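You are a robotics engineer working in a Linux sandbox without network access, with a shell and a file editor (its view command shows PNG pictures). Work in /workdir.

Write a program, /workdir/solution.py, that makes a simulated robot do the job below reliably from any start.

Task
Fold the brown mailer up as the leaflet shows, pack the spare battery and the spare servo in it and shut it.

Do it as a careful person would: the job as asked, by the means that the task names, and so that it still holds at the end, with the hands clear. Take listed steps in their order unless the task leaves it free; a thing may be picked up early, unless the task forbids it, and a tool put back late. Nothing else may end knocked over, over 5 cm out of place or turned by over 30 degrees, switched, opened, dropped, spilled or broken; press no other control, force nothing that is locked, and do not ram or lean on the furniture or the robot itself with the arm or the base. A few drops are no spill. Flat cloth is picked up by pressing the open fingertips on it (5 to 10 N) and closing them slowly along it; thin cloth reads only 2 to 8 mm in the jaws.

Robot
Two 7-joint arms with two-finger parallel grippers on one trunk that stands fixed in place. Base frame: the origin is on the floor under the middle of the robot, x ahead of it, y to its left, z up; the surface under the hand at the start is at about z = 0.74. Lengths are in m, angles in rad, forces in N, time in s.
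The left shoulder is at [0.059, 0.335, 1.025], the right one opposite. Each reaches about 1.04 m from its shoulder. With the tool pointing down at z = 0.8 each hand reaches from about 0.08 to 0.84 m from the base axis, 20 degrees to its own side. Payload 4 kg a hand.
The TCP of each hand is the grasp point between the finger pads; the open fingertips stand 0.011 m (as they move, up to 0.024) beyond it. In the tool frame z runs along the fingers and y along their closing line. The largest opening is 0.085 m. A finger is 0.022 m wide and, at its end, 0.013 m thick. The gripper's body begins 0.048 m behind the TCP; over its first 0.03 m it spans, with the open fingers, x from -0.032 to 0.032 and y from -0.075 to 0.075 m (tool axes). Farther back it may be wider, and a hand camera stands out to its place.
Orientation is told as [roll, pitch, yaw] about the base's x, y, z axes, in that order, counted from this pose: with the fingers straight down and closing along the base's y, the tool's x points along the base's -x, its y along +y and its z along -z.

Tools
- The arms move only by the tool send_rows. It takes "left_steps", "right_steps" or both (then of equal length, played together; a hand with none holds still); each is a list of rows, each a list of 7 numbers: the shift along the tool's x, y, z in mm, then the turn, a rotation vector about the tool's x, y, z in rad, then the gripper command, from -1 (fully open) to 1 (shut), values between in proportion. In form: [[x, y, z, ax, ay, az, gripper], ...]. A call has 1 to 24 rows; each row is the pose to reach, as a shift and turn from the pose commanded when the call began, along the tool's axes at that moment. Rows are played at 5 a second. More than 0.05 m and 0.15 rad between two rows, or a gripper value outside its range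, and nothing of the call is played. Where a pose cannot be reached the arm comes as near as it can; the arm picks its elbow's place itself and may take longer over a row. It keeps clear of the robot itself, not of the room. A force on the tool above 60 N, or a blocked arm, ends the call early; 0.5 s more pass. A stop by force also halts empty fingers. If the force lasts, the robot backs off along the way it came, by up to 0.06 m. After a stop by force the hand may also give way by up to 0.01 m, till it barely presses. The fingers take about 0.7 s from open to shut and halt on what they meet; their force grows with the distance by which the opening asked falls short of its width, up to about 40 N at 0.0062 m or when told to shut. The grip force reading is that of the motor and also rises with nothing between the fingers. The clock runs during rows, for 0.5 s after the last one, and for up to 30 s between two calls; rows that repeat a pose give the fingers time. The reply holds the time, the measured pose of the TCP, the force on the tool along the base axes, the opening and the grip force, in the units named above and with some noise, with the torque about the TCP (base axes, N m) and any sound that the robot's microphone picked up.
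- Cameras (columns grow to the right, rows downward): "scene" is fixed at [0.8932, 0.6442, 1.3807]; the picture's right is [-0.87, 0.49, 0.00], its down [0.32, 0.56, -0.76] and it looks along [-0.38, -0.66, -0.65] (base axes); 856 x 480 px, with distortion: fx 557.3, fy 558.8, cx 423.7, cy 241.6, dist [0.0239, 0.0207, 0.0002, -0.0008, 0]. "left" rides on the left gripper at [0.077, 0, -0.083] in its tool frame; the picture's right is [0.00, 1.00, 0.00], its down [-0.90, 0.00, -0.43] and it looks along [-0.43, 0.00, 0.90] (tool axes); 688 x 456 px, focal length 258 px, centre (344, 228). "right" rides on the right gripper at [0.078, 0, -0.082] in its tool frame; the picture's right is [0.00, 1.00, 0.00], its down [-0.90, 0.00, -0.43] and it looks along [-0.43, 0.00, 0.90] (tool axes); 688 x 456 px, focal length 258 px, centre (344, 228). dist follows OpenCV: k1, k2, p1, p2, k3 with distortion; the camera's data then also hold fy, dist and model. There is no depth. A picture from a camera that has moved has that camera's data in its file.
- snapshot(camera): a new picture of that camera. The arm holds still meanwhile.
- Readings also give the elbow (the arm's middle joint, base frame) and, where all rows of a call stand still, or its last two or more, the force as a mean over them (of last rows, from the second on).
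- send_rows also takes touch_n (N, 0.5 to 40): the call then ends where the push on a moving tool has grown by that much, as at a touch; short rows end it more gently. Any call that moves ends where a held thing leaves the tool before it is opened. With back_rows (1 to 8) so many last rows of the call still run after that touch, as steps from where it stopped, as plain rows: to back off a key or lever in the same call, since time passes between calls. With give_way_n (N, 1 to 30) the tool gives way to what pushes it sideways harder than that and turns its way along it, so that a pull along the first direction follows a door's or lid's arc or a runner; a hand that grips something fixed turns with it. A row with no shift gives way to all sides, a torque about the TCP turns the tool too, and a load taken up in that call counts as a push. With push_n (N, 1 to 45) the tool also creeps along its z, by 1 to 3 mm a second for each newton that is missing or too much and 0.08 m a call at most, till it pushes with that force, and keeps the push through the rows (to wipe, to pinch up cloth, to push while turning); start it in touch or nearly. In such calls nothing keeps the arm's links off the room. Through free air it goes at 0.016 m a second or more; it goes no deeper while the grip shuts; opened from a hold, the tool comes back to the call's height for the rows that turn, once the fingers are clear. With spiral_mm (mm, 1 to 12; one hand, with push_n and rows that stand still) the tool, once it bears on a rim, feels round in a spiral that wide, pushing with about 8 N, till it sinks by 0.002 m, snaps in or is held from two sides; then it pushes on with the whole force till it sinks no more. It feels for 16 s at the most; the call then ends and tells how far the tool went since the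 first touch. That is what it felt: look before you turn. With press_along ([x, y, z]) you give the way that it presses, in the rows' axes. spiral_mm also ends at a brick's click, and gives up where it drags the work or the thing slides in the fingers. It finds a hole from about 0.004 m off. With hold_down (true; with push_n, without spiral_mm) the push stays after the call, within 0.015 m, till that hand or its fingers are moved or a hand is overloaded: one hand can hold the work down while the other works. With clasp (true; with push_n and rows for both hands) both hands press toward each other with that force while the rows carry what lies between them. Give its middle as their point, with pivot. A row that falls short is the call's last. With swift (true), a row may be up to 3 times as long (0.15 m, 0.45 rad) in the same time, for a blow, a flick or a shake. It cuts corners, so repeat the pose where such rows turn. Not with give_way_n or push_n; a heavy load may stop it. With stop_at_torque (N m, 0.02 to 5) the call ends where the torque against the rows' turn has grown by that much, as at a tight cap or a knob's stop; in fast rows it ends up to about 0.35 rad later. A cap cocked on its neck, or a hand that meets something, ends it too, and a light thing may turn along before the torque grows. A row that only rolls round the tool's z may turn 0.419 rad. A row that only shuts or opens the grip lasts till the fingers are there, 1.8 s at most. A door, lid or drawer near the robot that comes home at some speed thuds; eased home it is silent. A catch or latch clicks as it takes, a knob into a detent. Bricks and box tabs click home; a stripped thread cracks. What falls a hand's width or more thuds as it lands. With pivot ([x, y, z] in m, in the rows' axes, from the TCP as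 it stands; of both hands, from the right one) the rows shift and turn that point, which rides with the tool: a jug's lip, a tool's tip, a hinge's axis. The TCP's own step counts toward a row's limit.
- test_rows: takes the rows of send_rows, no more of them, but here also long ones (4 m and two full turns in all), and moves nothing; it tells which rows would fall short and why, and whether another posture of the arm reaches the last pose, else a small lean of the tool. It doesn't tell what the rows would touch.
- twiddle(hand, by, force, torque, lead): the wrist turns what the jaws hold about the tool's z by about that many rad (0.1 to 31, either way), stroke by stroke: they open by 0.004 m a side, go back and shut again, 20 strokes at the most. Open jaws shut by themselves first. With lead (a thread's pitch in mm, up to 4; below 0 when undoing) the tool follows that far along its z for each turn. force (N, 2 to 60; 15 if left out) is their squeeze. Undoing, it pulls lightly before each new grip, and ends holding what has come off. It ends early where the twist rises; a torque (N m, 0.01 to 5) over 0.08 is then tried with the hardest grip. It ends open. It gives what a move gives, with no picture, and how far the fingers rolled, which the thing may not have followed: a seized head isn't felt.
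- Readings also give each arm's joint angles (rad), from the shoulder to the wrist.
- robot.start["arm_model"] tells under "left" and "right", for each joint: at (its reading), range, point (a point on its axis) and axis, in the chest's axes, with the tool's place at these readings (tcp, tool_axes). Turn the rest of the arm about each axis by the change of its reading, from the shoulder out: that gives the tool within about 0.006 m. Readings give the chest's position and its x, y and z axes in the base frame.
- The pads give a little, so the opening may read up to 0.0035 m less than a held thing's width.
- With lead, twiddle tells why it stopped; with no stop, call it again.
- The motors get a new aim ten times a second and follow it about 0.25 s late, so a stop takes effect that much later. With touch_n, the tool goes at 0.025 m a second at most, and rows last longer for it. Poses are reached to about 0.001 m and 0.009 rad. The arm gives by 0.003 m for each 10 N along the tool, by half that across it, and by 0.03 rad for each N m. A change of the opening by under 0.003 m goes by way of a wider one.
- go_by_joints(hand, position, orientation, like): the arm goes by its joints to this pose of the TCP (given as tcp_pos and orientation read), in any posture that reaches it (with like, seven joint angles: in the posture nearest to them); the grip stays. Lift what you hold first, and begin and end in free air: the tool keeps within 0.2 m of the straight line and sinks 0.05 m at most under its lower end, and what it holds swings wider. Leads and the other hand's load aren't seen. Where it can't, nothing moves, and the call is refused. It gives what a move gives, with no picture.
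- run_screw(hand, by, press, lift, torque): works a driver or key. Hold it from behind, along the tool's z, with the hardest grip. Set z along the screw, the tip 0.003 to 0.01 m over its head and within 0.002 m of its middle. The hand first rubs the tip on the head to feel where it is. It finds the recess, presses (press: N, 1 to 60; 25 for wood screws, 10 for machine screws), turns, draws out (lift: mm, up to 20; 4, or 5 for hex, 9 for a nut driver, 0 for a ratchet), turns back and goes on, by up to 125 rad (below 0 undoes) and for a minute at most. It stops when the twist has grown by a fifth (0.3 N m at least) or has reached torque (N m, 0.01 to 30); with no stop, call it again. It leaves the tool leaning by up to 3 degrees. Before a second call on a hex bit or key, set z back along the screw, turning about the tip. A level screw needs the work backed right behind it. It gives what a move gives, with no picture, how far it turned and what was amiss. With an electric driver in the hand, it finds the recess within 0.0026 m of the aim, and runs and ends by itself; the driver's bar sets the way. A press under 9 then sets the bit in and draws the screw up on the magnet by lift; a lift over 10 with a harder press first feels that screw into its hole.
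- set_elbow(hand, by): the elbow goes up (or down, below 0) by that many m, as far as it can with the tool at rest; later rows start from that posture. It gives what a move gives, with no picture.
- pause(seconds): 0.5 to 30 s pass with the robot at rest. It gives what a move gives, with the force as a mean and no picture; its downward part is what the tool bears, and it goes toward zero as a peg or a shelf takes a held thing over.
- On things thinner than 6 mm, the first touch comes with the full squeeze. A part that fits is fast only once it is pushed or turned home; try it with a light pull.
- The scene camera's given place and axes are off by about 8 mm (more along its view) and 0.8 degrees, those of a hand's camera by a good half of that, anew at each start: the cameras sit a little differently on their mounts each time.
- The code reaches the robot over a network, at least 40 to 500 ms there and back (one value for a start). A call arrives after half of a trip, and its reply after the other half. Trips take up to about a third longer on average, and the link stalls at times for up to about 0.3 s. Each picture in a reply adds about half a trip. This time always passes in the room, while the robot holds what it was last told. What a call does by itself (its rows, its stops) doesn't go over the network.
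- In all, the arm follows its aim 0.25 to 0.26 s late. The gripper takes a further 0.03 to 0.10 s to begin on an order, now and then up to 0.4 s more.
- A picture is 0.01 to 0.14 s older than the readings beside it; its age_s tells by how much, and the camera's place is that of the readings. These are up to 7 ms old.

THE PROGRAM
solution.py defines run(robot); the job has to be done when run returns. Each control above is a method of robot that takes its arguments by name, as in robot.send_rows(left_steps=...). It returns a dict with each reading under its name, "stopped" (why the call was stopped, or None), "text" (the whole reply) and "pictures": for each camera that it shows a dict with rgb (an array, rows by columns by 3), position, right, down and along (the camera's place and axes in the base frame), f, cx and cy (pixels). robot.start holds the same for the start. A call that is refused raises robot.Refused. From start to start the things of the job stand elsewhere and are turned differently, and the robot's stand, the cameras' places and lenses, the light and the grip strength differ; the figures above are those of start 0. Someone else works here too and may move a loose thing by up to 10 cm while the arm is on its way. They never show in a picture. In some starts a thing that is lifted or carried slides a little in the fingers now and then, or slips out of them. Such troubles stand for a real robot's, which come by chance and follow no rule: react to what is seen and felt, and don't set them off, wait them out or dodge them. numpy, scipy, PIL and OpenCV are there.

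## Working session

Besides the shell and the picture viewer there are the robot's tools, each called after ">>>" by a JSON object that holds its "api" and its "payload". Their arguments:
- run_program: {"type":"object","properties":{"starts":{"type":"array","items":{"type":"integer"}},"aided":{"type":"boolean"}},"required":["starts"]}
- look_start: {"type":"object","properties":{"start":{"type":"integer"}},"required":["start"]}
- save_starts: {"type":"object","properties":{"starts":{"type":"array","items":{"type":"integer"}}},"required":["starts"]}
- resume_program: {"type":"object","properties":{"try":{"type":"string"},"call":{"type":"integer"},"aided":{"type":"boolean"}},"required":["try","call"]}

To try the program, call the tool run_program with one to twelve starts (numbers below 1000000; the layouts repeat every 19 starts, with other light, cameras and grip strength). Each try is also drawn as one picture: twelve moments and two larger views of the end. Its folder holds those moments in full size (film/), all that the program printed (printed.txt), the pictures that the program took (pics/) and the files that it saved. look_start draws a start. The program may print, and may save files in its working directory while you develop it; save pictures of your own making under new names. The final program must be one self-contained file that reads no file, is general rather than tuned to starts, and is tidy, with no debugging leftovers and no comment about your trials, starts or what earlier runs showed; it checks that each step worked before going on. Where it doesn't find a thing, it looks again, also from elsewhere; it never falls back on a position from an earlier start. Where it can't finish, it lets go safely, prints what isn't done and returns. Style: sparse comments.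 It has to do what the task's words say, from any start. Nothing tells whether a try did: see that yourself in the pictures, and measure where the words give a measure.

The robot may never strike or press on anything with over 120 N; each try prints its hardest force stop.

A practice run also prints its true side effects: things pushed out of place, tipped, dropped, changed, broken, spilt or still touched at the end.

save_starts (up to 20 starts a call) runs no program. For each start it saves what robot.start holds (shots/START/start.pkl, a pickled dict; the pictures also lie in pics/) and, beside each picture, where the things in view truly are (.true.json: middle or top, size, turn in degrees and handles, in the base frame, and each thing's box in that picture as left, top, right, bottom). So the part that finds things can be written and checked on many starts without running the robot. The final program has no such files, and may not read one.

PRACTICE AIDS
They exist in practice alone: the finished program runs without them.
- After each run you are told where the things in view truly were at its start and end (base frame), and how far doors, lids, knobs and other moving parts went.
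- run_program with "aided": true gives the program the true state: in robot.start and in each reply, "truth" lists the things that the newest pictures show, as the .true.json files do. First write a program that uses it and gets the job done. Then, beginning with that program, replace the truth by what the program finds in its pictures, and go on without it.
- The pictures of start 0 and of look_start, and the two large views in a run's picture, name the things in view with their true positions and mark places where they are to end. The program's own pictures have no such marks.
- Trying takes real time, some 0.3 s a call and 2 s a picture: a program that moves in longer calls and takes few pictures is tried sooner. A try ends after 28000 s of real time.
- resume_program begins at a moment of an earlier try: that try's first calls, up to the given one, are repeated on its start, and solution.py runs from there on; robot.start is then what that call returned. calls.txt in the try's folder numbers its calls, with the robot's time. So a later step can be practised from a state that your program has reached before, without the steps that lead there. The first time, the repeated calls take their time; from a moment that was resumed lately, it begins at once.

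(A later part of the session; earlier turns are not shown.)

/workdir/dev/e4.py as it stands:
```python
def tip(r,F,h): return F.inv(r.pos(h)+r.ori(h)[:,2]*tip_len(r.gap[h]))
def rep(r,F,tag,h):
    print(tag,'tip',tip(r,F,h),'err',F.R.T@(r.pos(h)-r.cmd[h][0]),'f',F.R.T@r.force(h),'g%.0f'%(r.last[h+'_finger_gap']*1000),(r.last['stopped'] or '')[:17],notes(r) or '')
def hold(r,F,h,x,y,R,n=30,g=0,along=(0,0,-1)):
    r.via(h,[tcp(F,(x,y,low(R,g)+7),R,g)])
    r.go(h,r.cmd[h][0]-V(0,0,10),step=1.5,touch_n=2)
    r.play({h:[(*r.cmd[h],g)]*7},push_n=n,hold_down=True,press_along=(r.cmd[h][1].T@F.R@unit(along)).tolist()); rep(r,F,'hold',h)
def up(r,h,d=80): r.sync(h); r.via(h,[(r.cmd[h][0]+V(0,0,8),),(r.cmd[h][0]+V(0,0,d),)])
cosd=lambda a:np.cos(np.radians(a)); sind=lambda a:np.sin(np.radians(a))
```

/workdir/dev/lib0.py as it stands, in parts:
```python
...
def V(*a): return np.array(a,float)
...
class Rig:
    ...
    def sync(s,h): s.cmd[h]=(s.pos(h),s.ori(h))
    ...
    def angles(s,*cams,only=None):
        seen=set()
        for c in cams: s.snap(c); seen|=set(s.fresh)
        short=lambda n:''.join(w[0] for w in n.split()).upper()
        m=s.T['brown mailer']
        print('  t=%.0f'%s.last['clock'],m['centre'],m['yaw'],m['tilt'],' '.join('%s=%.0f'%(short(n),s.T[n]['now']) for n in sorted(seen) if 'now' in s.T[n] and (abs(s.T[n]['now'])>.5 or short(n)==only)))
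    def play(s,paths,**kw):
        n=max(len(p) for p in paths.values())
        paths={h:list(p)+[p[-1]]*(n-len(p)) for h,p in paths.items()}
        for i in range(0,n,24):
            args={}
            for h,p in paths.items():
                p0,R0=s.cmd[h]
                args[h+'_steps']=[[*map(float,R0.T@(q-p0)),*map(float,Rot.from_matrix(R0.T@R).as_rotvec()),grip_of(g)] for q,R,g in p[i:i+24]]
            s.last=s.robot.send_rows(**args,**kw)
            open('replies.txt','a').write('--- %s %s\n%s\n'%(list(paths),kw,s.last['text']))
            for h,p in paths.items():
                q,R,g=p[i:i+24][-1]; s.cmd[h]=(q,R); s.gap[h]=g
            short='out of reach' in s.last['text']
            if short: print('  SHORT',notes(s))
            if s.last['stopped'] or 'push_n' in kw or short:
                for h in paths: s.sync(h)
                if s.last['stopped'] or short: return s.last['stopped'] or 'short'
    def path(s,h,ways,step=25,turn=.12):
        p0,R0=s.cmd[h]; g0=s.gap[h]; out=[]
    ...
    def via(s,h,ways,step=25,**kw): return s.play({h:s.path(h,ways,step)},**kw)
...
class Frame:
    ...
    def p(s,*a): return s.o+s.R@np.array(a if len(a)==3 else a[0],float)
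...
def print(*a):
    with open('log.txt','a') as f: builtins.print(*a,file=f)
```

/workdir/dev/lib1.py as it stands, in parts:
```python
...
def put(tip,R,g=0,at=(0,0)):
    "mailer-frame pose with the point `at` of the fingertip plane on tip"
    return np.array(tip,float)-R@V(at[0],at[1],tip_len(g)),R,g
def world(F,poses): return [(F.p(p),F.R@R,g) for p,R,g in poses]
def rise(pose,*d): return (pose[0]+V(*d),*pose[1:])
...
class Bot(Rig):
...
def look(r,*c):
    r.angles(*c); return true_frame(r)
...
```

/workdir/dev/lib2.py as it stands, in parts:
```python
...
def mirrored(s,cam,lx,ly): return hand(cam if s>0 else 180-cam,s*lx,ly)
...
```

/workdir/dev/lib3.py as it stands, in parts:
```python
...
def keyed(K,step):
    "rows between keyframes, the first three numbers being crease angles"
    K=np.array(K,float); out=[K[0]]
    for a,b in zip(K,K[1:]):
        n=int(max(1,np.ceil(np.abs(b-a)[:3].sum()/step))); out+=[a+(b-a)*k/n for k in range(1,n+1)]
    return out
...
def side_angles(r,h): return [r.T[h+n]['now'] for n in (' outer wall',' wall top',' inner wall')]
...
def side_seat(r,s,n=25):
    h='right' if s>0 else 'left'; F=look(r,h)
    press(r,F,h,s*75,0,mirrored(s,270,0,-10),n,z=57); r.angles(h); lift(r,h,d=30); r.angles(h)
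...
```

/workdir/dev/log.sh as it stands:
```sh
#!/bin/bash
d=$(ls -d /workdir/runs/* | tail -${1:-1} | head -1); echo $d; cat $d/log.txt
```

```bash
cd /workdir; cat >> dev/lib3.py <<'E'
def straddle(s,o,rad,lean,g):
    "the outer pad's end on the outer wall, rad from its foot"
    R=mirrored(s,270,lean,-10); k=np.sign(R[0,1])*s; g=4*round(g/4)
    return put(V(s*78.3,0,1.5)+rad*(s*X*cosd(o)+Z*sind(o))+1.5*(s*X*sind(o)-Z*cosd(o)),R,g,(0,k*g/2))
def side_roll(r,s):
    h='right' if s>0 else 'left'; F=look(r,h); o,t,i=side_angles(r,h)
    K=[(o-4,44,32,44),(70,44,27,44),(91,45,18,40),(91,48,15,24),(91,41,10,24),(91,37,5,20),(91,34,2,16),(91,31,0,12),(91,27,0,8),(91,19,0,8)]
    P=[straddle(s,*K[0])]
    r.via(h,world(F,[rise(P[0],s*10,0,55),rise(P[0],s*5,0,25),rise(P[0],s*3,0,10)]))
    for a,b in ((0,1),(1,2),(2,4),(4,6),(6,8),(8,9)):
        P=[straddle(s,*k) for k in keyed(K[a:b+1],7)]
        r.via(h,world(F,P)); rep(r,F,'roll',h); r.angles(h)
    r.via(h,world(F,[(*P[-1][:2],0)])); rep(r,F,'shut',h); r.angles(h)
    r.via(h,world(F,[(*P[-1][:2],30)]*2+[(*rise(P[-1],0,0,70)[:2],30)])); r.angles(h)
E
cat > dev/e16.py <<'E'
def run(robot):
    r=Bot(robot)
    side_roll(r,-1); side_seat(r,-1)
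E
cat dev/lib0.py dev/e4.py dev/lib1.py dev/lib2.py dev/lib3.py dev/e16.py > solution.py; sed -n 148,155p runs/035_start18/calls.txt
```

```text
148 258.3 s snapshot
149 259.3 s send_rows
150 259.4 s snapshot
151 265.0 s pause
152 266.5 s send_rows
153 266.6 s snapshot
154 266.7 s snapshot
155 268.2 s send_rows
```

>>> {"api": "resume_program", "payload": {"try": "035_start18", "call": 152, "aided": true}}

```text
start 18: the program ran to its end; ended at 290 s after 25 calls; force stops 0; side effects: mailer front is still touched; picture: runs/038_start18/film.png
truly, at the start (base frame, m): brown mailer middle [0.322, -0.01, 0.741], turned -124.0 degrees; spare battery middle [0.336, -0.24, 0.748], turned -69.0 degrees; brown mailer inside top [0.325, -0.012, 0.743], turned -124.0 degrees; spare servo middle [0.341, -0.321, 0.749], turned -61.0 degrees; brown mailer left outer wall middle [0.38, 0.077, 0.741], turned to -0.0 degrees (shut 90.0, open 0.0); brown mailer left back ear middle [0.434, 0.029, 0.741], turned to 0.0 degrees (shut 90.0, open 0.0); brown mailer back wall middle [0.383, -0.051, 0.741], turned to -0.0 degrees (shut 90.0, open 0.0); brown mailer left wall top middle [0.397, 0.102, 0.741], turned to -0.0 degrees (shut 90.0, open 0.0); brown mailer left front ear middle [0.315, 0.108, 0.741], turned to -0.0 degrees (shut 90.0, open 0.0); brown mailer left inner wall middle [0.413, 0.126, 0.741], turned to -0.0 degrees (shut 90.0, open 0.0); brown mailer front wall middle [0.262, 0.03, 0.741], turned to 0.0 degrees (shut 90.0, open 0.0); brown mailer left lid wing middle [0.49, -0.019, 0.741], turned to 0.0 degrees (shut 90.0, open 0.0); brown mailer lid middle [0.442, -0.091, 0.741], turned to -0.0 degrees (shut 90.0, open 0.0);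 brown mailer right back ear middle [0.329, -0.129, 0.741], turned to 0.0 degrees (shut 90.0, open 0.0); brown mailer right outer wall middle [0.264, -0.097, 0.741], turned to -0.0 degrees (shut 90.0, open 0.0); brown mailer right front ear middle [0.21, -0.049, 0.741], turned to -0.0 degrees (shut 90.0, open 0.0)
truly, at the end (base frame, m): brown mailer middle [0.457, 0.017, 0.742], turned -90.0 degrees; spare battery middle [0.336, -0.24, 0.748], turned -69.0 degrees; brown mailer inside top [0.461, 0.017, 0.743], turned -90.0 degrees; spare servo middle [0.341, -0.321, 0.749], turned -61.0 degrees; brown mailer right front ear middle [0.43, -0.059, 0.767], turned to 85.9 degrees (shut 90.0, open 0.0); brown mailer front wall middle [0.41, 0.017, 0.768], turned to 89.5 degrees (shut 90.0, open 0.0); brown mailer left inner wall middle [0.457, 0.104, 0.801], turned to 56.7 degrees (shut 90.0, open 0.0); brown mailer left wall top middle [0.457, 0.128, 0.787], turned to 47.1 degrees (shut 90.0, open 0.0); brown mailer right outer wall middle [0.457, -0.088, 0.742], turned to 0.9 degrees (shut 90.0, open 0.0); brown mailer left front ear middle [0.43, 0.094, 0.767], turned to 85.5 degrees (shut 90.0, open 0.0); brown mailer left outer wall middle [0.457, 0.112, 0.763], turned to 51.7 degrees (shut 90.0, open 0.0); brown mailer left back ear middle [0.499, 0.095, 0.773], turned to 83.7 degrees (shut 90.0, open 0.0); brown mailer right back ear middle [0.499, -0.06, 0.773], turned to 82.1 degrees (shut 90.0, open 0.0); brown mailer right wall top middle [0.457, -0.117, 0.742], turned to 0.0 degrees (shut 90.0, open 0.0); brown mailer left lid wing middle [0.552, 0.103, 0.827], turned to 0.1 degrees (shut 90.0, open 0.0); brown mailer back wall middle [0.517, 0.017, 0.765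], turned to 60.0 degrees (shut 90.0, open 0.0)
truly, parts that move: brown mailer left outer wall turns from 90 (shut) to 0 (open) degrees: -0 at the start, -0 to 90.5 on the way, 51.7 at the end; brown mailer left back ear turns from 90 (shut) to 0 (open) degrees: 0 at the start, 0 to 90.2 on the way, 83.7 at the end; brown mailer back wall turns from 90 (shut) to 0 (open) degrees: -0 at the start, -0 to 60 on the way, 60 at the end; brown mailer left wall top turns from 90 (shut) to 0 (open) degrees: -0 at the start, -0 to 86 on the way, 47.1 at the end; brown mailer left front ear turns from 90 (shut) to 0 (open) degrees: -0 at the start, -0 to 90.8 on the way, 85.5 at the end; brown mailer left inner wall turns from 90 (shut) to 0 (open) degrees: -0 at the start, -0 to 94.9 on the way, 56.7 at the end; brown mailer front wall turns from 90 (shut) to 0 (open) degrees: 0 at the start, 0 to 89.7 on the way, 89.5 at the end; brown mailer left lid wing turns from 90 (shut) to 0 (open) degrees: 0 at the start, 0 to 0.1 on the way, 0.1 at the end
```

```bash
cd /workdir; dev/log.sh | sed 's/RBE=8. RFE=8. ROW=1//'; grep -vE "^(left|right|chest|clock|---)" runs/038_start18/replies.txt | cut -c1-200
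```

```text
/workdir/runs/038_start18
  t=266 [0.457, 0.017, 0.742] -90.0 0 BW=60 FW=90 LBE=84 LFE=86 LIW=48 LOW=51 LWT=48 
roll tip [-75.7  -1.8  51. ] err [-0.5 -1.  -1.3] f [-0.5 -0.4 -0.2] g44  
  t=271 [0.457, 0.017, 0.742] -90.0 0 BW=60 FW=90 LBE=84 LFE=87 LIW=54 LOW=69 LWT=54 
roll tip [-60.8  -1.1  51.1] err [-0.7 -0.6 -1.5] f [-1.3 -0.9  0. ] g38  
  t=273 [0.457, 0.017, 0.742] -90.0 0 BW=60 FW=90 LBE=90 LFE=90 LIW=49 LOW=90 LWT=49 
roll tip [-67.8  -0.4  45.5] err [-0.6 -0.2  0.8] f [-1.7  0.3  2.9] g23  
  t=275 [0.457, 0.017, 0.741] -90.0 0 BW=60 FW=90 LBE=90 LFE=90 LIW=64 LOW=90 LWT=65 
roll tip [-71.7  -0.1  36.5] err [0. 0. 0.] f [0.1 0.8 0.2] g19 stopped in row 4  ['stopped in row 4 (left hand): the held thing left the tool; the commanded pose is now the measured one']
  t=277 [0.457, 0.017, 0.742] -90.0 0 BW=60 FW=90 LBE=88 LFE=89 LIW=79 LOW=88 LWT=76 
roll tip [-73.6  -0.4  34.9] err [ 1.6 -0.4  6.4] f [ 0.1 -2.9 13.5] g13  
  t=278 [0.457, 0.017, 0.741] -90.0 0 BW=60 FW=90 LBE=89 LFE=89 LIW=93 LOW=90 LWT=76 
roll tip [-73.6   0.1  33.4] err [ 1.7  0.1 12.9] f [-0.2 -5.2 28.8] g13  
  t=280 [0.457, 0.017, 0.741] -90.0 0 BW=60 FW=89 LBE=89 LFE=89 LIW=93 LOW=89 LWT=77 
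shut tip [-72.8   0.6  31.9] err [ 2.5  0.6 11.1] f [-0.1 -5.4 26.1] g14  
  t=281 [0.457, 0.017, 0.741] -90.0 0 BW=60 FW=89 LBE=89 LFE=89 LIW=95 LOW=90 LWT=75 
  t=284 [0.457, 0.017, 0.742] -90.0 0 BW=60 FW=90 LBE=84 LFE=86 LIW=57 LOW=52 LWT=48 
  t=284 [0.457, 0.017, 0.742] -90.0 0 BW=60 FW=90 LBE=84 LFE=86 LIW=57 LOW=52 LWT=48 
  reach left [ 26.  32. -12. 110.  23.  33. 125.] j7 guess 144
hold tip [-72.6  -0.4  57.6] err [0. 0. 0.] f [ 0.8 -6.2 26.1] g0  
  t=288 [0.457, 0.017, 0.741] -90.0 0 BW=60 FW=89 LBE=89 LFE=86 LIW=74 LOW=56 LWT=46 
  t=290 [0.457, 0.017, 0.742] -90.0 0 BW=60 FW=90 LBE=84 LFE=86 LIW=57 LOW=52 LWT=47 
stopped in row 4 (left hand): the held thing left the tool; the commanded pose is now the measured one
```

```bash
cd /workdir; python3 - <<'E'
s=open('dev/lib3.py').read()
i=s.rindex('def side_roll')
s=s[:i]+'''def side_roll(r,s):
    h='right' if s>0 else 'left'; F=look(r,h); o,t,i=side_angles(r,h)
    K=[(o-4,44,32,44),(70,44,27,44),(91,45,18,40),(91,37,10,38),(91,31,4,32),(91,26,0,20),(91,25,0,14),(91,25,0,8),(91,19,0,8),(91,13,0,8),(91,8,0,8)]
    P=[straddle(s,*K[0])]
    r.via(h,world(F,[rise(P[0],s*10,0,55),rise(P[0],s*5,0,25),rise(P[0],s*3,0,10)]))
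    for a,b in ((0,2),(2,4),(4,5),(5,7),(7,8),(8,9),(9,10)):
        P=[straddle(s,*k) for k in keyed(K[a:b+1],7)]
        r.via(h,world(F,P)); rep(r,F,'roll',h); r.angles(h)
    r.via(h,world(F,[(*rise(P[-1],0,0,8)[:2],8),(*rise(P[-1],0,0,8)[:2],30),(*rise(P[-1],0,0,8)[:2],30),(*rise(P[-1],0,0,80)[:2],30)])); r.angles(h)
'''
open('dev/lib3.py','w').write(s)
s=open('dev/lib0.py').read()
s=s.replace("""            short='out of reach' in s.last['text']
""","""            short='out of reach' in s.last['text']
            if 'held thing left' in (s.last['stopped'] or '') and not kw:
                k=int(s.last['stopped'].split('row ')[1].split()[0].strip(':')); print('  (left the tool, row %d)'%k)
                for h in paths: s.sync(h)
                return s.play({h:p[i+k-1:] for h,p in paths.items()})
""")
open('dev/lib0.py','w').write(s)
E
cat dev/lib0.py dev/e4.py dev/lib1.py dev/lib2.py dev/lib3.py dev/e16.py > solution.py
```

```text
(no output)
```

>>> {"api": "resume_program", "payload": {"try": "035_start18", "call": 152, "aided": true}}

```text
start 18: the program ran to its end; ended at 288 s after 25 calls; force stops 0; side effects: mailer front is still touched; picture: runs/039_start18/film.png
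truly, at the start (base frame, m): brown mailer middle [0.322, -0.01, 0.741], turned -124.0 degrees; spare battery middle [0.336, -0.24, 0.748], turned -69.0 degrees; brown mailer inside top [0.325, -0.012, 0.743], turned -124.0 degrees; spare servo middle [0.341, -0.321, 0.749], turned -61.0 degrees; brown mailer left outer wall middle [0.38, 0.077, 0.741], turned to -0.0 degrees (shut 90.0, open 0.0); brown mailer left back ear middle [0.434, 0.029, 0.741], turned to 0.0 degrees (shut 90.0, open 0.0); brown mailer back wall middle [0.383, -0.051, 0.741], turned to -0.0 degrees (shut 90.0, open 0.0); brown mailer left wall top middle [0.397, 0.102, 0.741], turned to -0.0 degrees (shut 90.0, open 0.0); brown mailer left front ear middle [0.315, 0.108, 0.741], turned to -0.0 degrees (shut 90.0, open 0.0); brown mailer left inner wall middle [0.413, 0.126, 0.741], turned to -0.0 degrees (shut 90.0, open 0.0); brown mailer front wall middle [0.262, 0.03, 0.741], turned to 0.0 degrees (shut 90.0, open 0.0); brown mailer left lid wing middle [0.49, -0.019, 0.741], turned to 0.0 degrees (shut 90.0, open 0.0); brown mailer lid middle [0.442, -0.091, 0.741], turned to -0.0 degrees (shut 90.0, open 0.0); brown mailer right back ear middle [0.329, -0.129, 0.741], turned to 0.0 degrees (shut 90.0, open 0.0); brown mailer right outer wall middle [0.264, -0.097, 0.741], turned to -0.0 degrees (shut 90.0, open 0.0); brown mailer right front ear middle [0.21, -0.049, 0.741], turned to -0.0 degrees (shut 90.0, open 0.0)
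truly, at the end (base frame, m): brown mailer middle [0.457, 0.017, 0.742], turned -90.0 degrees; spare battery middle [0.336, -0.24, 0.748], turned -69.0 degrees; brown mailer inside top [0.461, 0.017, 0.743], turned -90.0 degrees; spare servo middle [0.341, -0.321, 0.749], turned -61.0 degrees; brown mailer right front ear middle [0.43, -0.059, 0.767], turned to 85.9 degrees (shut 90.0, open 0.0); brown mailer front wall middle [0.41, 0.017, 0.768], turned to 89.8 degrees (shut 90.0, open 0.0); brown mailer left wall top middle [0.456, 0.093, 0.795], turned to 87.3 degrees (shut 90.0, open 0.0); brown mailer left inner wall middle [0.456, 0.089, 0.769], turned to 91.9 degrees (shut 90.0, open 0.0); brown mailer left outer wall middle [0.456, 0.096, 0.768], turned to 89.4 degrees (shut 90.0, open 0.0); brown mailer right outer wall middle [0.457, -0.088, 0.742], turned to 0.9 degrees (shut 90.0, open 0.0); brown mailer left front ear middle [0.43, 0.092, 0.767], turned to 89.4 degrees (shut 90.0, open 0.0); brown mailer left back ear middle [0.498, 0.093, 0.773], turned to 89.1 degrees (shut 90.0, open 0.0); brown mailer right back ear middle [0.499, -0.06, 0.773], turned to 82.1 degrees (shut 90.0, open 0.0); brown mailer left lid wing middle [0.552, 0.104, 0.827], turned to 0.1 degrees (shut 90.0, open 0.0); brown mailer right wall top middle [0.457, -0.118, 0.743], turned to 0.0 degrees (shut 90.0, open 0.0); brown mailer back wall middle [0.517, 0.018, 0.765], turned to 59.8 degrees (shut 90.0, open 0.0)
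truly, parts that move: brown mailer left outer wall turns from 90 (shut) to 0 (open) degrees: -0 at the start, -0 to 90.5 on the way, 89.4 at the end; brown mailer left back ear turns from 90 (shut) to 0 (open) degrees: 0 at the start, 0 to 90.3 on the way, 89.1 at the end; brown mailer back wall turns from 90 (shut) to 0 (open) degrees: -0 at the start, -0 to 59.8 on the way, 59.8 at the end; brown mailer left wall top turns from 90 (shut) to 0 (open) degrees: -0 at the start, -0 to 87.4 on the way, 87.3 at the end; brown mailer left front ear turns from 90 (shut) to 0 (open) degrees: -0 at the start, -0 to 90.1 on the way, 89.4 at the end; brown mailer left inner wall turns from 90 (shut) to 0 (open) degrees: -0 at the start, -0 to 101.5 on the way, 91.9 at the end; brown mailer front wall turns from 90 (shut) to 0 (open) degrees: 0 at the start, 0 to 89.8 on the way, 89.8 at the end; brown mailer left lid wing turns from 90 (shut) to 0 (open) degrees: 0 at the start, 0 to 0.1 on the way, 0.1 at the end
```

```bash
cd /workdir; dev/log.sh | sed 's/RBE=8. RFE=8. ROW=1//'; grep -vE "^(left|right|chest|clock|---)" runs/039_start18/replies.txt | cut -c1-200
```

```text
/workdir/runs/039_start18
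  t=266 [0.457, 0.017, 0.742] -90.0 0 BW=60 FW=90 LBE=84 LFE=86 LIW=48 LOW=51 LWT=48 
roll tip [-61.   -0.8  51. ] err [-0.9 -0.3 -1.6] f [-2.4 -0.5 -0.8] g38  
  t=272 [0.457, 0.017, 0.742] -90.0 0 BW=60 FW=90 LBE=90 LFE=90 LIW=49 LOW=90 LWT=49 
roll tip [-64.3  -0.2  34.1] err [-1.  -0.1  0.4] f [-2.8 -1.8  3.9] g30  
  t=274 [0.457, 0.017, 0.741] -90.0 0 BW=60 FW=90 LBE=90 LFE=90 LIW=68 LOW=90 LWT=70 
roll tip [-70.9   0.1  28. ] err [-1.5  0.1  0.4] f [-1.9 -0.5  3.2] g17  
  t=275 [0.457, 0.017, 0.741] -90.0 0 BW=60 FW=90 LBE=90 LFE=90 LIW=84 LOW=90 LWT=80 
roll tip [-73.6   0.1  27.7] err [1.7 0.1 1.2] f [0.6 0.7 3.5] g13  
  t=276 [0.457, 0.017, 0.741] -90.0 0 BW=60 FW=90 LBE=89 LFE=89 LIW=102 LOW=90 LWT=72 
roll tip [-75.    0.9  22.5] err [0.5 0.7 1.9] f [-1.1  0.   6.6] g10  ['heard: click']
  t=278 [0.457, 0.017, 0.741] -90.0 0 BW=60 FW=90 LBE=90 LFE=90 LIW=99 LOW=90 LWT=81 
roll tip [-75.1   1.   16.4] err [0.5 0.8 1.8] f [-2.  -0.3  6.5] g10  
  t=279 [0.457, 0.017, 0.741] -90.0 0 BW=60 FW=90 LBE=90 LFE=90 LIW=98 LOW=90 LWT=83 
roll tip [-75.1   1.   12.6] err [0.6 0.8 3. ] f [-1.1  0.5  6.7] g10  
  t=280 [0.457, 0.017, 0.741] -90.0 0 BW=60 FW=90 LBE=89 LFE=89 LIW=97 LOW=90 LWT=84 
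  t=282 [0.457, 0.017, 0.742] -90.0 0 BW=60 FW=90 LBE=89 LFE=89 LIW=96 LOW=90 LWT=83 
  t=282 [0.457, 0.017, 0.742] -90.0 0 BW=60 FW=90 LBE=89 LFE=89 LIW=96 LOW=90 LWT=83 
  reach left [ 28.  32. -10. 110.  21.  33. 126.] j7 guess 144
hold tip [-73.6   0.2  57.2] err [0. 0. 0.] f [-3.5 -4.8 25.1] g0  
  t=286 [0.457, 0.017, 0.741] -90.0 0 BW=60 FW=90 LBE=90 LFE=90 LIW=92 LOW=90 LWT=87 
  t=288 [0.457, 0.017, 0.742] -90.0 0 BW=60 FW=90 LBE=89 LFE=89 LIW=92 LOW=89 LWT=87 
heard: click
```

```bash
cd /workdir; wc -l dev/*.py; cat dev/lib0.py
```

```text
   15 dev/e1.py
   16 dev/e10.py
   44 dev/e11.py
    9 dev/e12.py
   43 dev/e13.py
   20 dev/e14.py
   12 dev/e15.py
    3 dev/e16.py
   20 dev/e2.py
   26 dev/e3.py
    9 dev/e4.py
   18 dev/e5.py
   35 dev/e6.py
   16 dev/e7.py
   23 dev/e8.py
   32 dev/e9.py
  146 dev/lib0.py
   81 dev/lib1.py
   49 dev/lib2.py
   75 dev/lib3.py
   37 dev/model.py
   54 dev/sim.py
  783 total
import numpy as np
from scipy.spatial.transform import Rotation as Rot
np.set_printoptions(precision=1,suppress=True,linewidth=200)
DOWN=np.diag([-1.,1.,-1.])
def rpy(R): return Rot.from_matrix(R@DOWN.T).as_euler('xyz').tolist()
def from_rpy(a): return Rot.from_euler('xyz',a).as_matrix()@DOWN
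def rot(axis,deg):
    if isinstance(axis,str): axis=np.eye(3)['xyz'.index(axis)]
    axis=np.array(axis,float)
    return Rot.from_rotvec(axis/np.linalg.norm(axis)*np.radians(deg)).as_matrix()
def V(*a): return np.array(a,float)
def grip_of(gap): return float(np.clip(1-2*gap/85.,-1,1))
class Rig:
    "mm everywhere"
    def __init__(s,robot):
        s.robot=robot; s.last=robot.start; s.cmd={}; s.gap={}
        for h in ('left','right'):
            s.sync(h); g=s.last[h+'_finger_gap']*1000; s.gap[h]=85. if g>83 else 0. if g<2 else g
        s.T={}; s.note(robot.start)
    def note(s,r):
        for t in r.get('truth') or []: s.T[t['name'].replace('brown mailer ','')]=dict(t,at=s.last['clock'])
    def pos(s,h): return np.array(s.last[h+'_tcp_pos'])*1000
    def ori(s,h): return from_rpy(s.last[h+'_orientation'])
    def force(s,h): return np.array(s.last[h+'_ft_force'])
    def sync(s,h): s.cmd[h]=(s.pos(h),s.ori(h))
    def snap(s,cam):
        r=s.robot.snapshot(camera=cam); s.note(r); s.fresh=[t['name'].replace('brown mailer ','') for t in r.get('truth') or []]; return r['pictures'][cam]
    def angles(s,*cams,only=None):
        seen=set()
        for c in cams: s.snap(c); seen|=set(s.fresh)
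        short=lambda n:''.join(w[0] for w in n.split()).upper()
        m=s.T['brown mailer']
        print('  t=%.0f'%s.last['clock'],m['centre'],m['yaw'],m['tilt'],' '.join('%s=%.0f'%(short(n),s.T[n]['now']) for n in sorted(seen) if 'now' in s.T[n] and (abs(s.T[n]['now'])>.5 or short(n)==only)))
    def play(s,paths,**kw):
        n=max(len(p) for p in paths.values())
        paths={h:list(p)+[p[-1]]*(n-len(p)) for h,p in paths.items()}
        for i in range(0,n,24):
            args={}
            for h,p in paths.items():
                p0,R0=s.cmd[h]
                args[h+'_steps']=[[*map(float,R0.T@(q-p0)),*map(float,Rot.from_matrix(R0.T@R).as_rotvec()),grip_of(g)] for q,R,g in p[i:i+24]]
            s.last=s.robot.send_rows(**args,**kw)
            open('replies.txt','a').write('--- %s %s\n%s\n'%(list(paths),kw,s.last['text']))
            for h,p in paths.items():
                q,R,g=p[i:i+24][-1]; s.cmd[h]=(q,R); s.gap[h]=g
            short='out of reach' in s.last['text']
            if 'held thing left' in (s.last['stopped'] or '') and not kw:
                k=int(s.last['stopped'].split('row ')[1].split()[0].strip(':')); print('  (left the tool, row %d)'%k)
                for h in paths: s.sync(h)
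                return s.play({h:p[i+k-1:] for h,p in paths.items()})
            if short: print('  SHORT',notes(s))
            if s.last['stopped'] or 'push_n' in kw or short:
                for h in paths: s.sync(h)
                if s.last['stopped'] or short: return s.last['stopped'] or 'short'
    def path(s,h,ways,step=25,turn=.12):
        p0,R0=s.cmd[h]; g0=s.gap[h]; out=[]
        for w in ways:
            p,R,g=(list(w)+[None,None])[:3]
            p=p0 if p is None else np.array(p,float); R=R0 if R is None else R; g=g0 if g is None else g
            rv=Rot.from_matrix(R0.T@R).as_rotvec()
            n=max(1,int(np.ceil(max(np.linalg.norm(p-p0)/step,np.linalg.norm(rv)/turn))))
            out+=[(p0+(p-p0)*k/n,R0@Rot.from_rotvec(rv*k/n).as_matrix(),g0+(g-g0)*k/n) for k in range(1,n+1)]
            p0,R0,g0=p,R,g
        return out
    def go(s,h,p=None,R=None,g=None,step=25,**kw): return s.play({h:s.path(h,[(p,R,g)],step)},**kw)
    def via(s,h,ways,step=25,**kw): return s.play({h:s.path(h,ways,step)},**kw)
    def joints(s,h,p,R,**kw):
        s.last=s.robot.go_by_joints(hand=h,position=(np.array(p)/1000).tolist(),orientation=rpy(R),**kw); s.cmd[h]=(np.array(p,float),R)
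    def extra(s): return [l for l in s.last['text'].split('\n') if not l.startswith(('left_','right_','chest','clock'))]
CAM_AXES=np.array([[0,1,0],[-.903,0,-.4295],[-.4295,0,.903]]).T
CAM_AT=V(77.5,0,-82.5)
def unit(v): v=np.array(v,float); return v/np.linalg.norm(v)
def cam_pose(at,target,up):
    d=unit(np.array(target,float)-at); right=unit(np.cross(d,up)); down=np.cross(d,right)
    R=Rot.from_matrix(np.array([right,down,d]).T@CAM_AXES.T).as_matrix()
    return np.array(at,float)-R@CAM_AT,R
FLAT={'back wall':(0,73.1),'front wall':(0,-72.5),'left back ear':(-94.9,71.4),'left front ear':(-94.9,-71.4),'right back ear':(94.9,71.4),'right front ear':(94.9,-71.4),
'left inner wall':(-163.8,0),'right inner wall':(163.8,0),'left outer wall':(-105.1,0),'right outer wall':(105.1,0),'left wall top':(-134.9,0),'right wall top':(134.9,0),
'left lid wing':(-86.2,144.4),'right lid wing':(86.2,144.4),'lid':(0,144.4),'tuck flap':(0,212.1),'brown mailer':(0,0)}
PIV={'back wall':(0,46.5),'front wall':(0,-46.5),'left outer wall':(-78.3,0),'right outer wall':(78.3,0)}
class Frame:
    def __init__(s,x,y,yaw,z=740.): s.o=V(x,y,z); s.yaw=yaw; s.R=rot('z',yaw)
    def p(s,*a): return s.o+s.R@np.array(a if len(a)==3 else a[0],float)
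    def inv(s,p): return s.R.T@(p-s.o)
def true_frame(r):
    m=r.T['brown mailer']; A=[(0,0)]; B=[m['centre'][:2]]
    fresh={n:t for n,t in r.T.items() if t['at']==m['at']}
    flat=all(abs(t.get('now',0))<1 for n,t in fresh.items() if n in FLAT)
    for n,t in fresh.items():
        if n in PIV: A.append(PIV[n]); B.append(t['pivot'][:2])
        if flat and n in FLAT: A.append(FLAT[n]); B.append(t['centre'][:2])
    A=np.array(A,float); B=np.array(B)*1000; a=A-A.mean(0); b=B-B.mean(0)
    yaw=np.degrees(np.arctan2((a[:,0]*b[:,1]-a[:,1]*b[:,0]).sum(),(a*b).sum())) if len(A)>2 else m['yaw']
    yaw=m['yaw']+np.clip((yaw-m['yaw']+180)%360-180,-.5,.5)
    o=B.mean(0)-rot('z',yaw)[:2,:2]@A.mean(0)
    return Frame(*o,yaw)
def hand(cam,lx=0,ly=0):
    "camera side at heading cam (deg); wrist leaning by lx, ly (deg) toward +x, +y"
    R=rot('z',cam-180)@DOWN
    a=np.hypot(lx,ly)
    return rot((-ly,lx,0),a)@R if a else R
def tip_len(g): return float(np.interp(g,[0,10,20,40,60,85],[24,24.3,24.1,22.5,19,11]))
def tcp(F,tip,R,g=0,off=(0,0,0)):
    Rw=F.R@R
    return F.p(tip)-Rw@(V(0,0,tip_len(g))+off),Rw,g
def low(R,g=0):
    return 11*abs(R[2,0])+(g/2+6.5)*abs(R[2,1])
def skew(a): return np.array([[0,-a[2],a[1]],[a[2],0,-a[0]],[-a[1],a[0],0]])
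class Kin:
    def __init__(s,start,h):
        m=start['arm_model'][h]; s.h=h; s.side=1 if h=='left' else -1
        s.at=np.array(m['at']); s.lim=np.array(m['range']); s.o=np.array(start['chest position'])*1000
        s.pt=np.array(m['point'])*1000+s.o; s.ax=np.array(m['axis']); s.ax/=np.linalg.norm(s.ax,axis=1)[:,None]
        s.tcp=np.array(m['tcp'])*1000+s.o; s.R=Rot.from_matrix(np.array(m['tool_axes']).T).as_matrix()
        s.K=[skew(a) for a in s.ax]; s.K2=[k@k for k in s.K]
    def fk(s,q):
        R=np.eye(3); t=np.zeros(3); P=np.zeros((7,3)); A=np.zeros((7,3))
        for i in range(7):
            P[i]=R@s.pt[i]+t; A[i]=R@s.ax[i]; d=q[i]-s.at[i]
            R=R@(np.eye(3)+np.sin(d)*s.K[i]+(1-np.cos(d))*s.K2[i]); t=P[i]-R@s.pt[i]
        return R@s.tcp+t,R@s.R,P,A
    def ik(s,p,R,q,rest=None,n=40):
        q=np.array(q,float)
        for k in range(n):
            p1,R1,P,A=s.fk(q)
            e=np.r_[(p-p1)/300,Rot.from_matrix(R@R1.T).as_rotvec()]
            J=np.vstack([np.cross(A,p1-P).T/300,A.T])
            Ji=J.T@np.linalg.inv(J@J.T+1e-3*np.eye(6))
            dq=Ji@e
            if rest is not None and k<n-5:
                w=np.array([.3,0,.3,0,.05,0,0])*(rest-q); dq+=w-Ji@(J@w)
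            q+=dq*min(1,.5/(np.abs(dq).max()+1e-9))
            q[[0,2,4,6]]=(q[[0,2,4,6]]+np.pi)%(2*np.pi)-np.pi
            q[[1,3,5]]=np.clip(q[[1,3,5]],s.lim[[1,3,5],0],s.lim[[1,3,5],1])
            if rest is None and np.abs(e).max()<1e-4: break
        return q,np.abs(e).max()
REST=np.array([-.2,.4,-.5,1.6,.2,1.3,0])
def jump(r,h,p,R,g=None):
    k=Kin(r.robot.start,h); q,e=k.ik(p,R,REST,REST)
    r.joints(h,p,R,like=np.clip(q,k.lim[:,0],k.lim[:,1]).tolist())
    print('  jump',h,'ik',np.degrees(q),'%.3f'%e,'got',np.degrees(r.last[h+'_joint angles']))
    if g is not None and g!=r.gap[h]: r.go(h,g=g)
def notes(r): return [l[:200] for l in r.extra() if 'joints allow' not in l and 'by as much as was asked' not in l]
import builtins
def print(*a):
    with open('log.txt','a') as f: builtins.print(*a,file=f)
```

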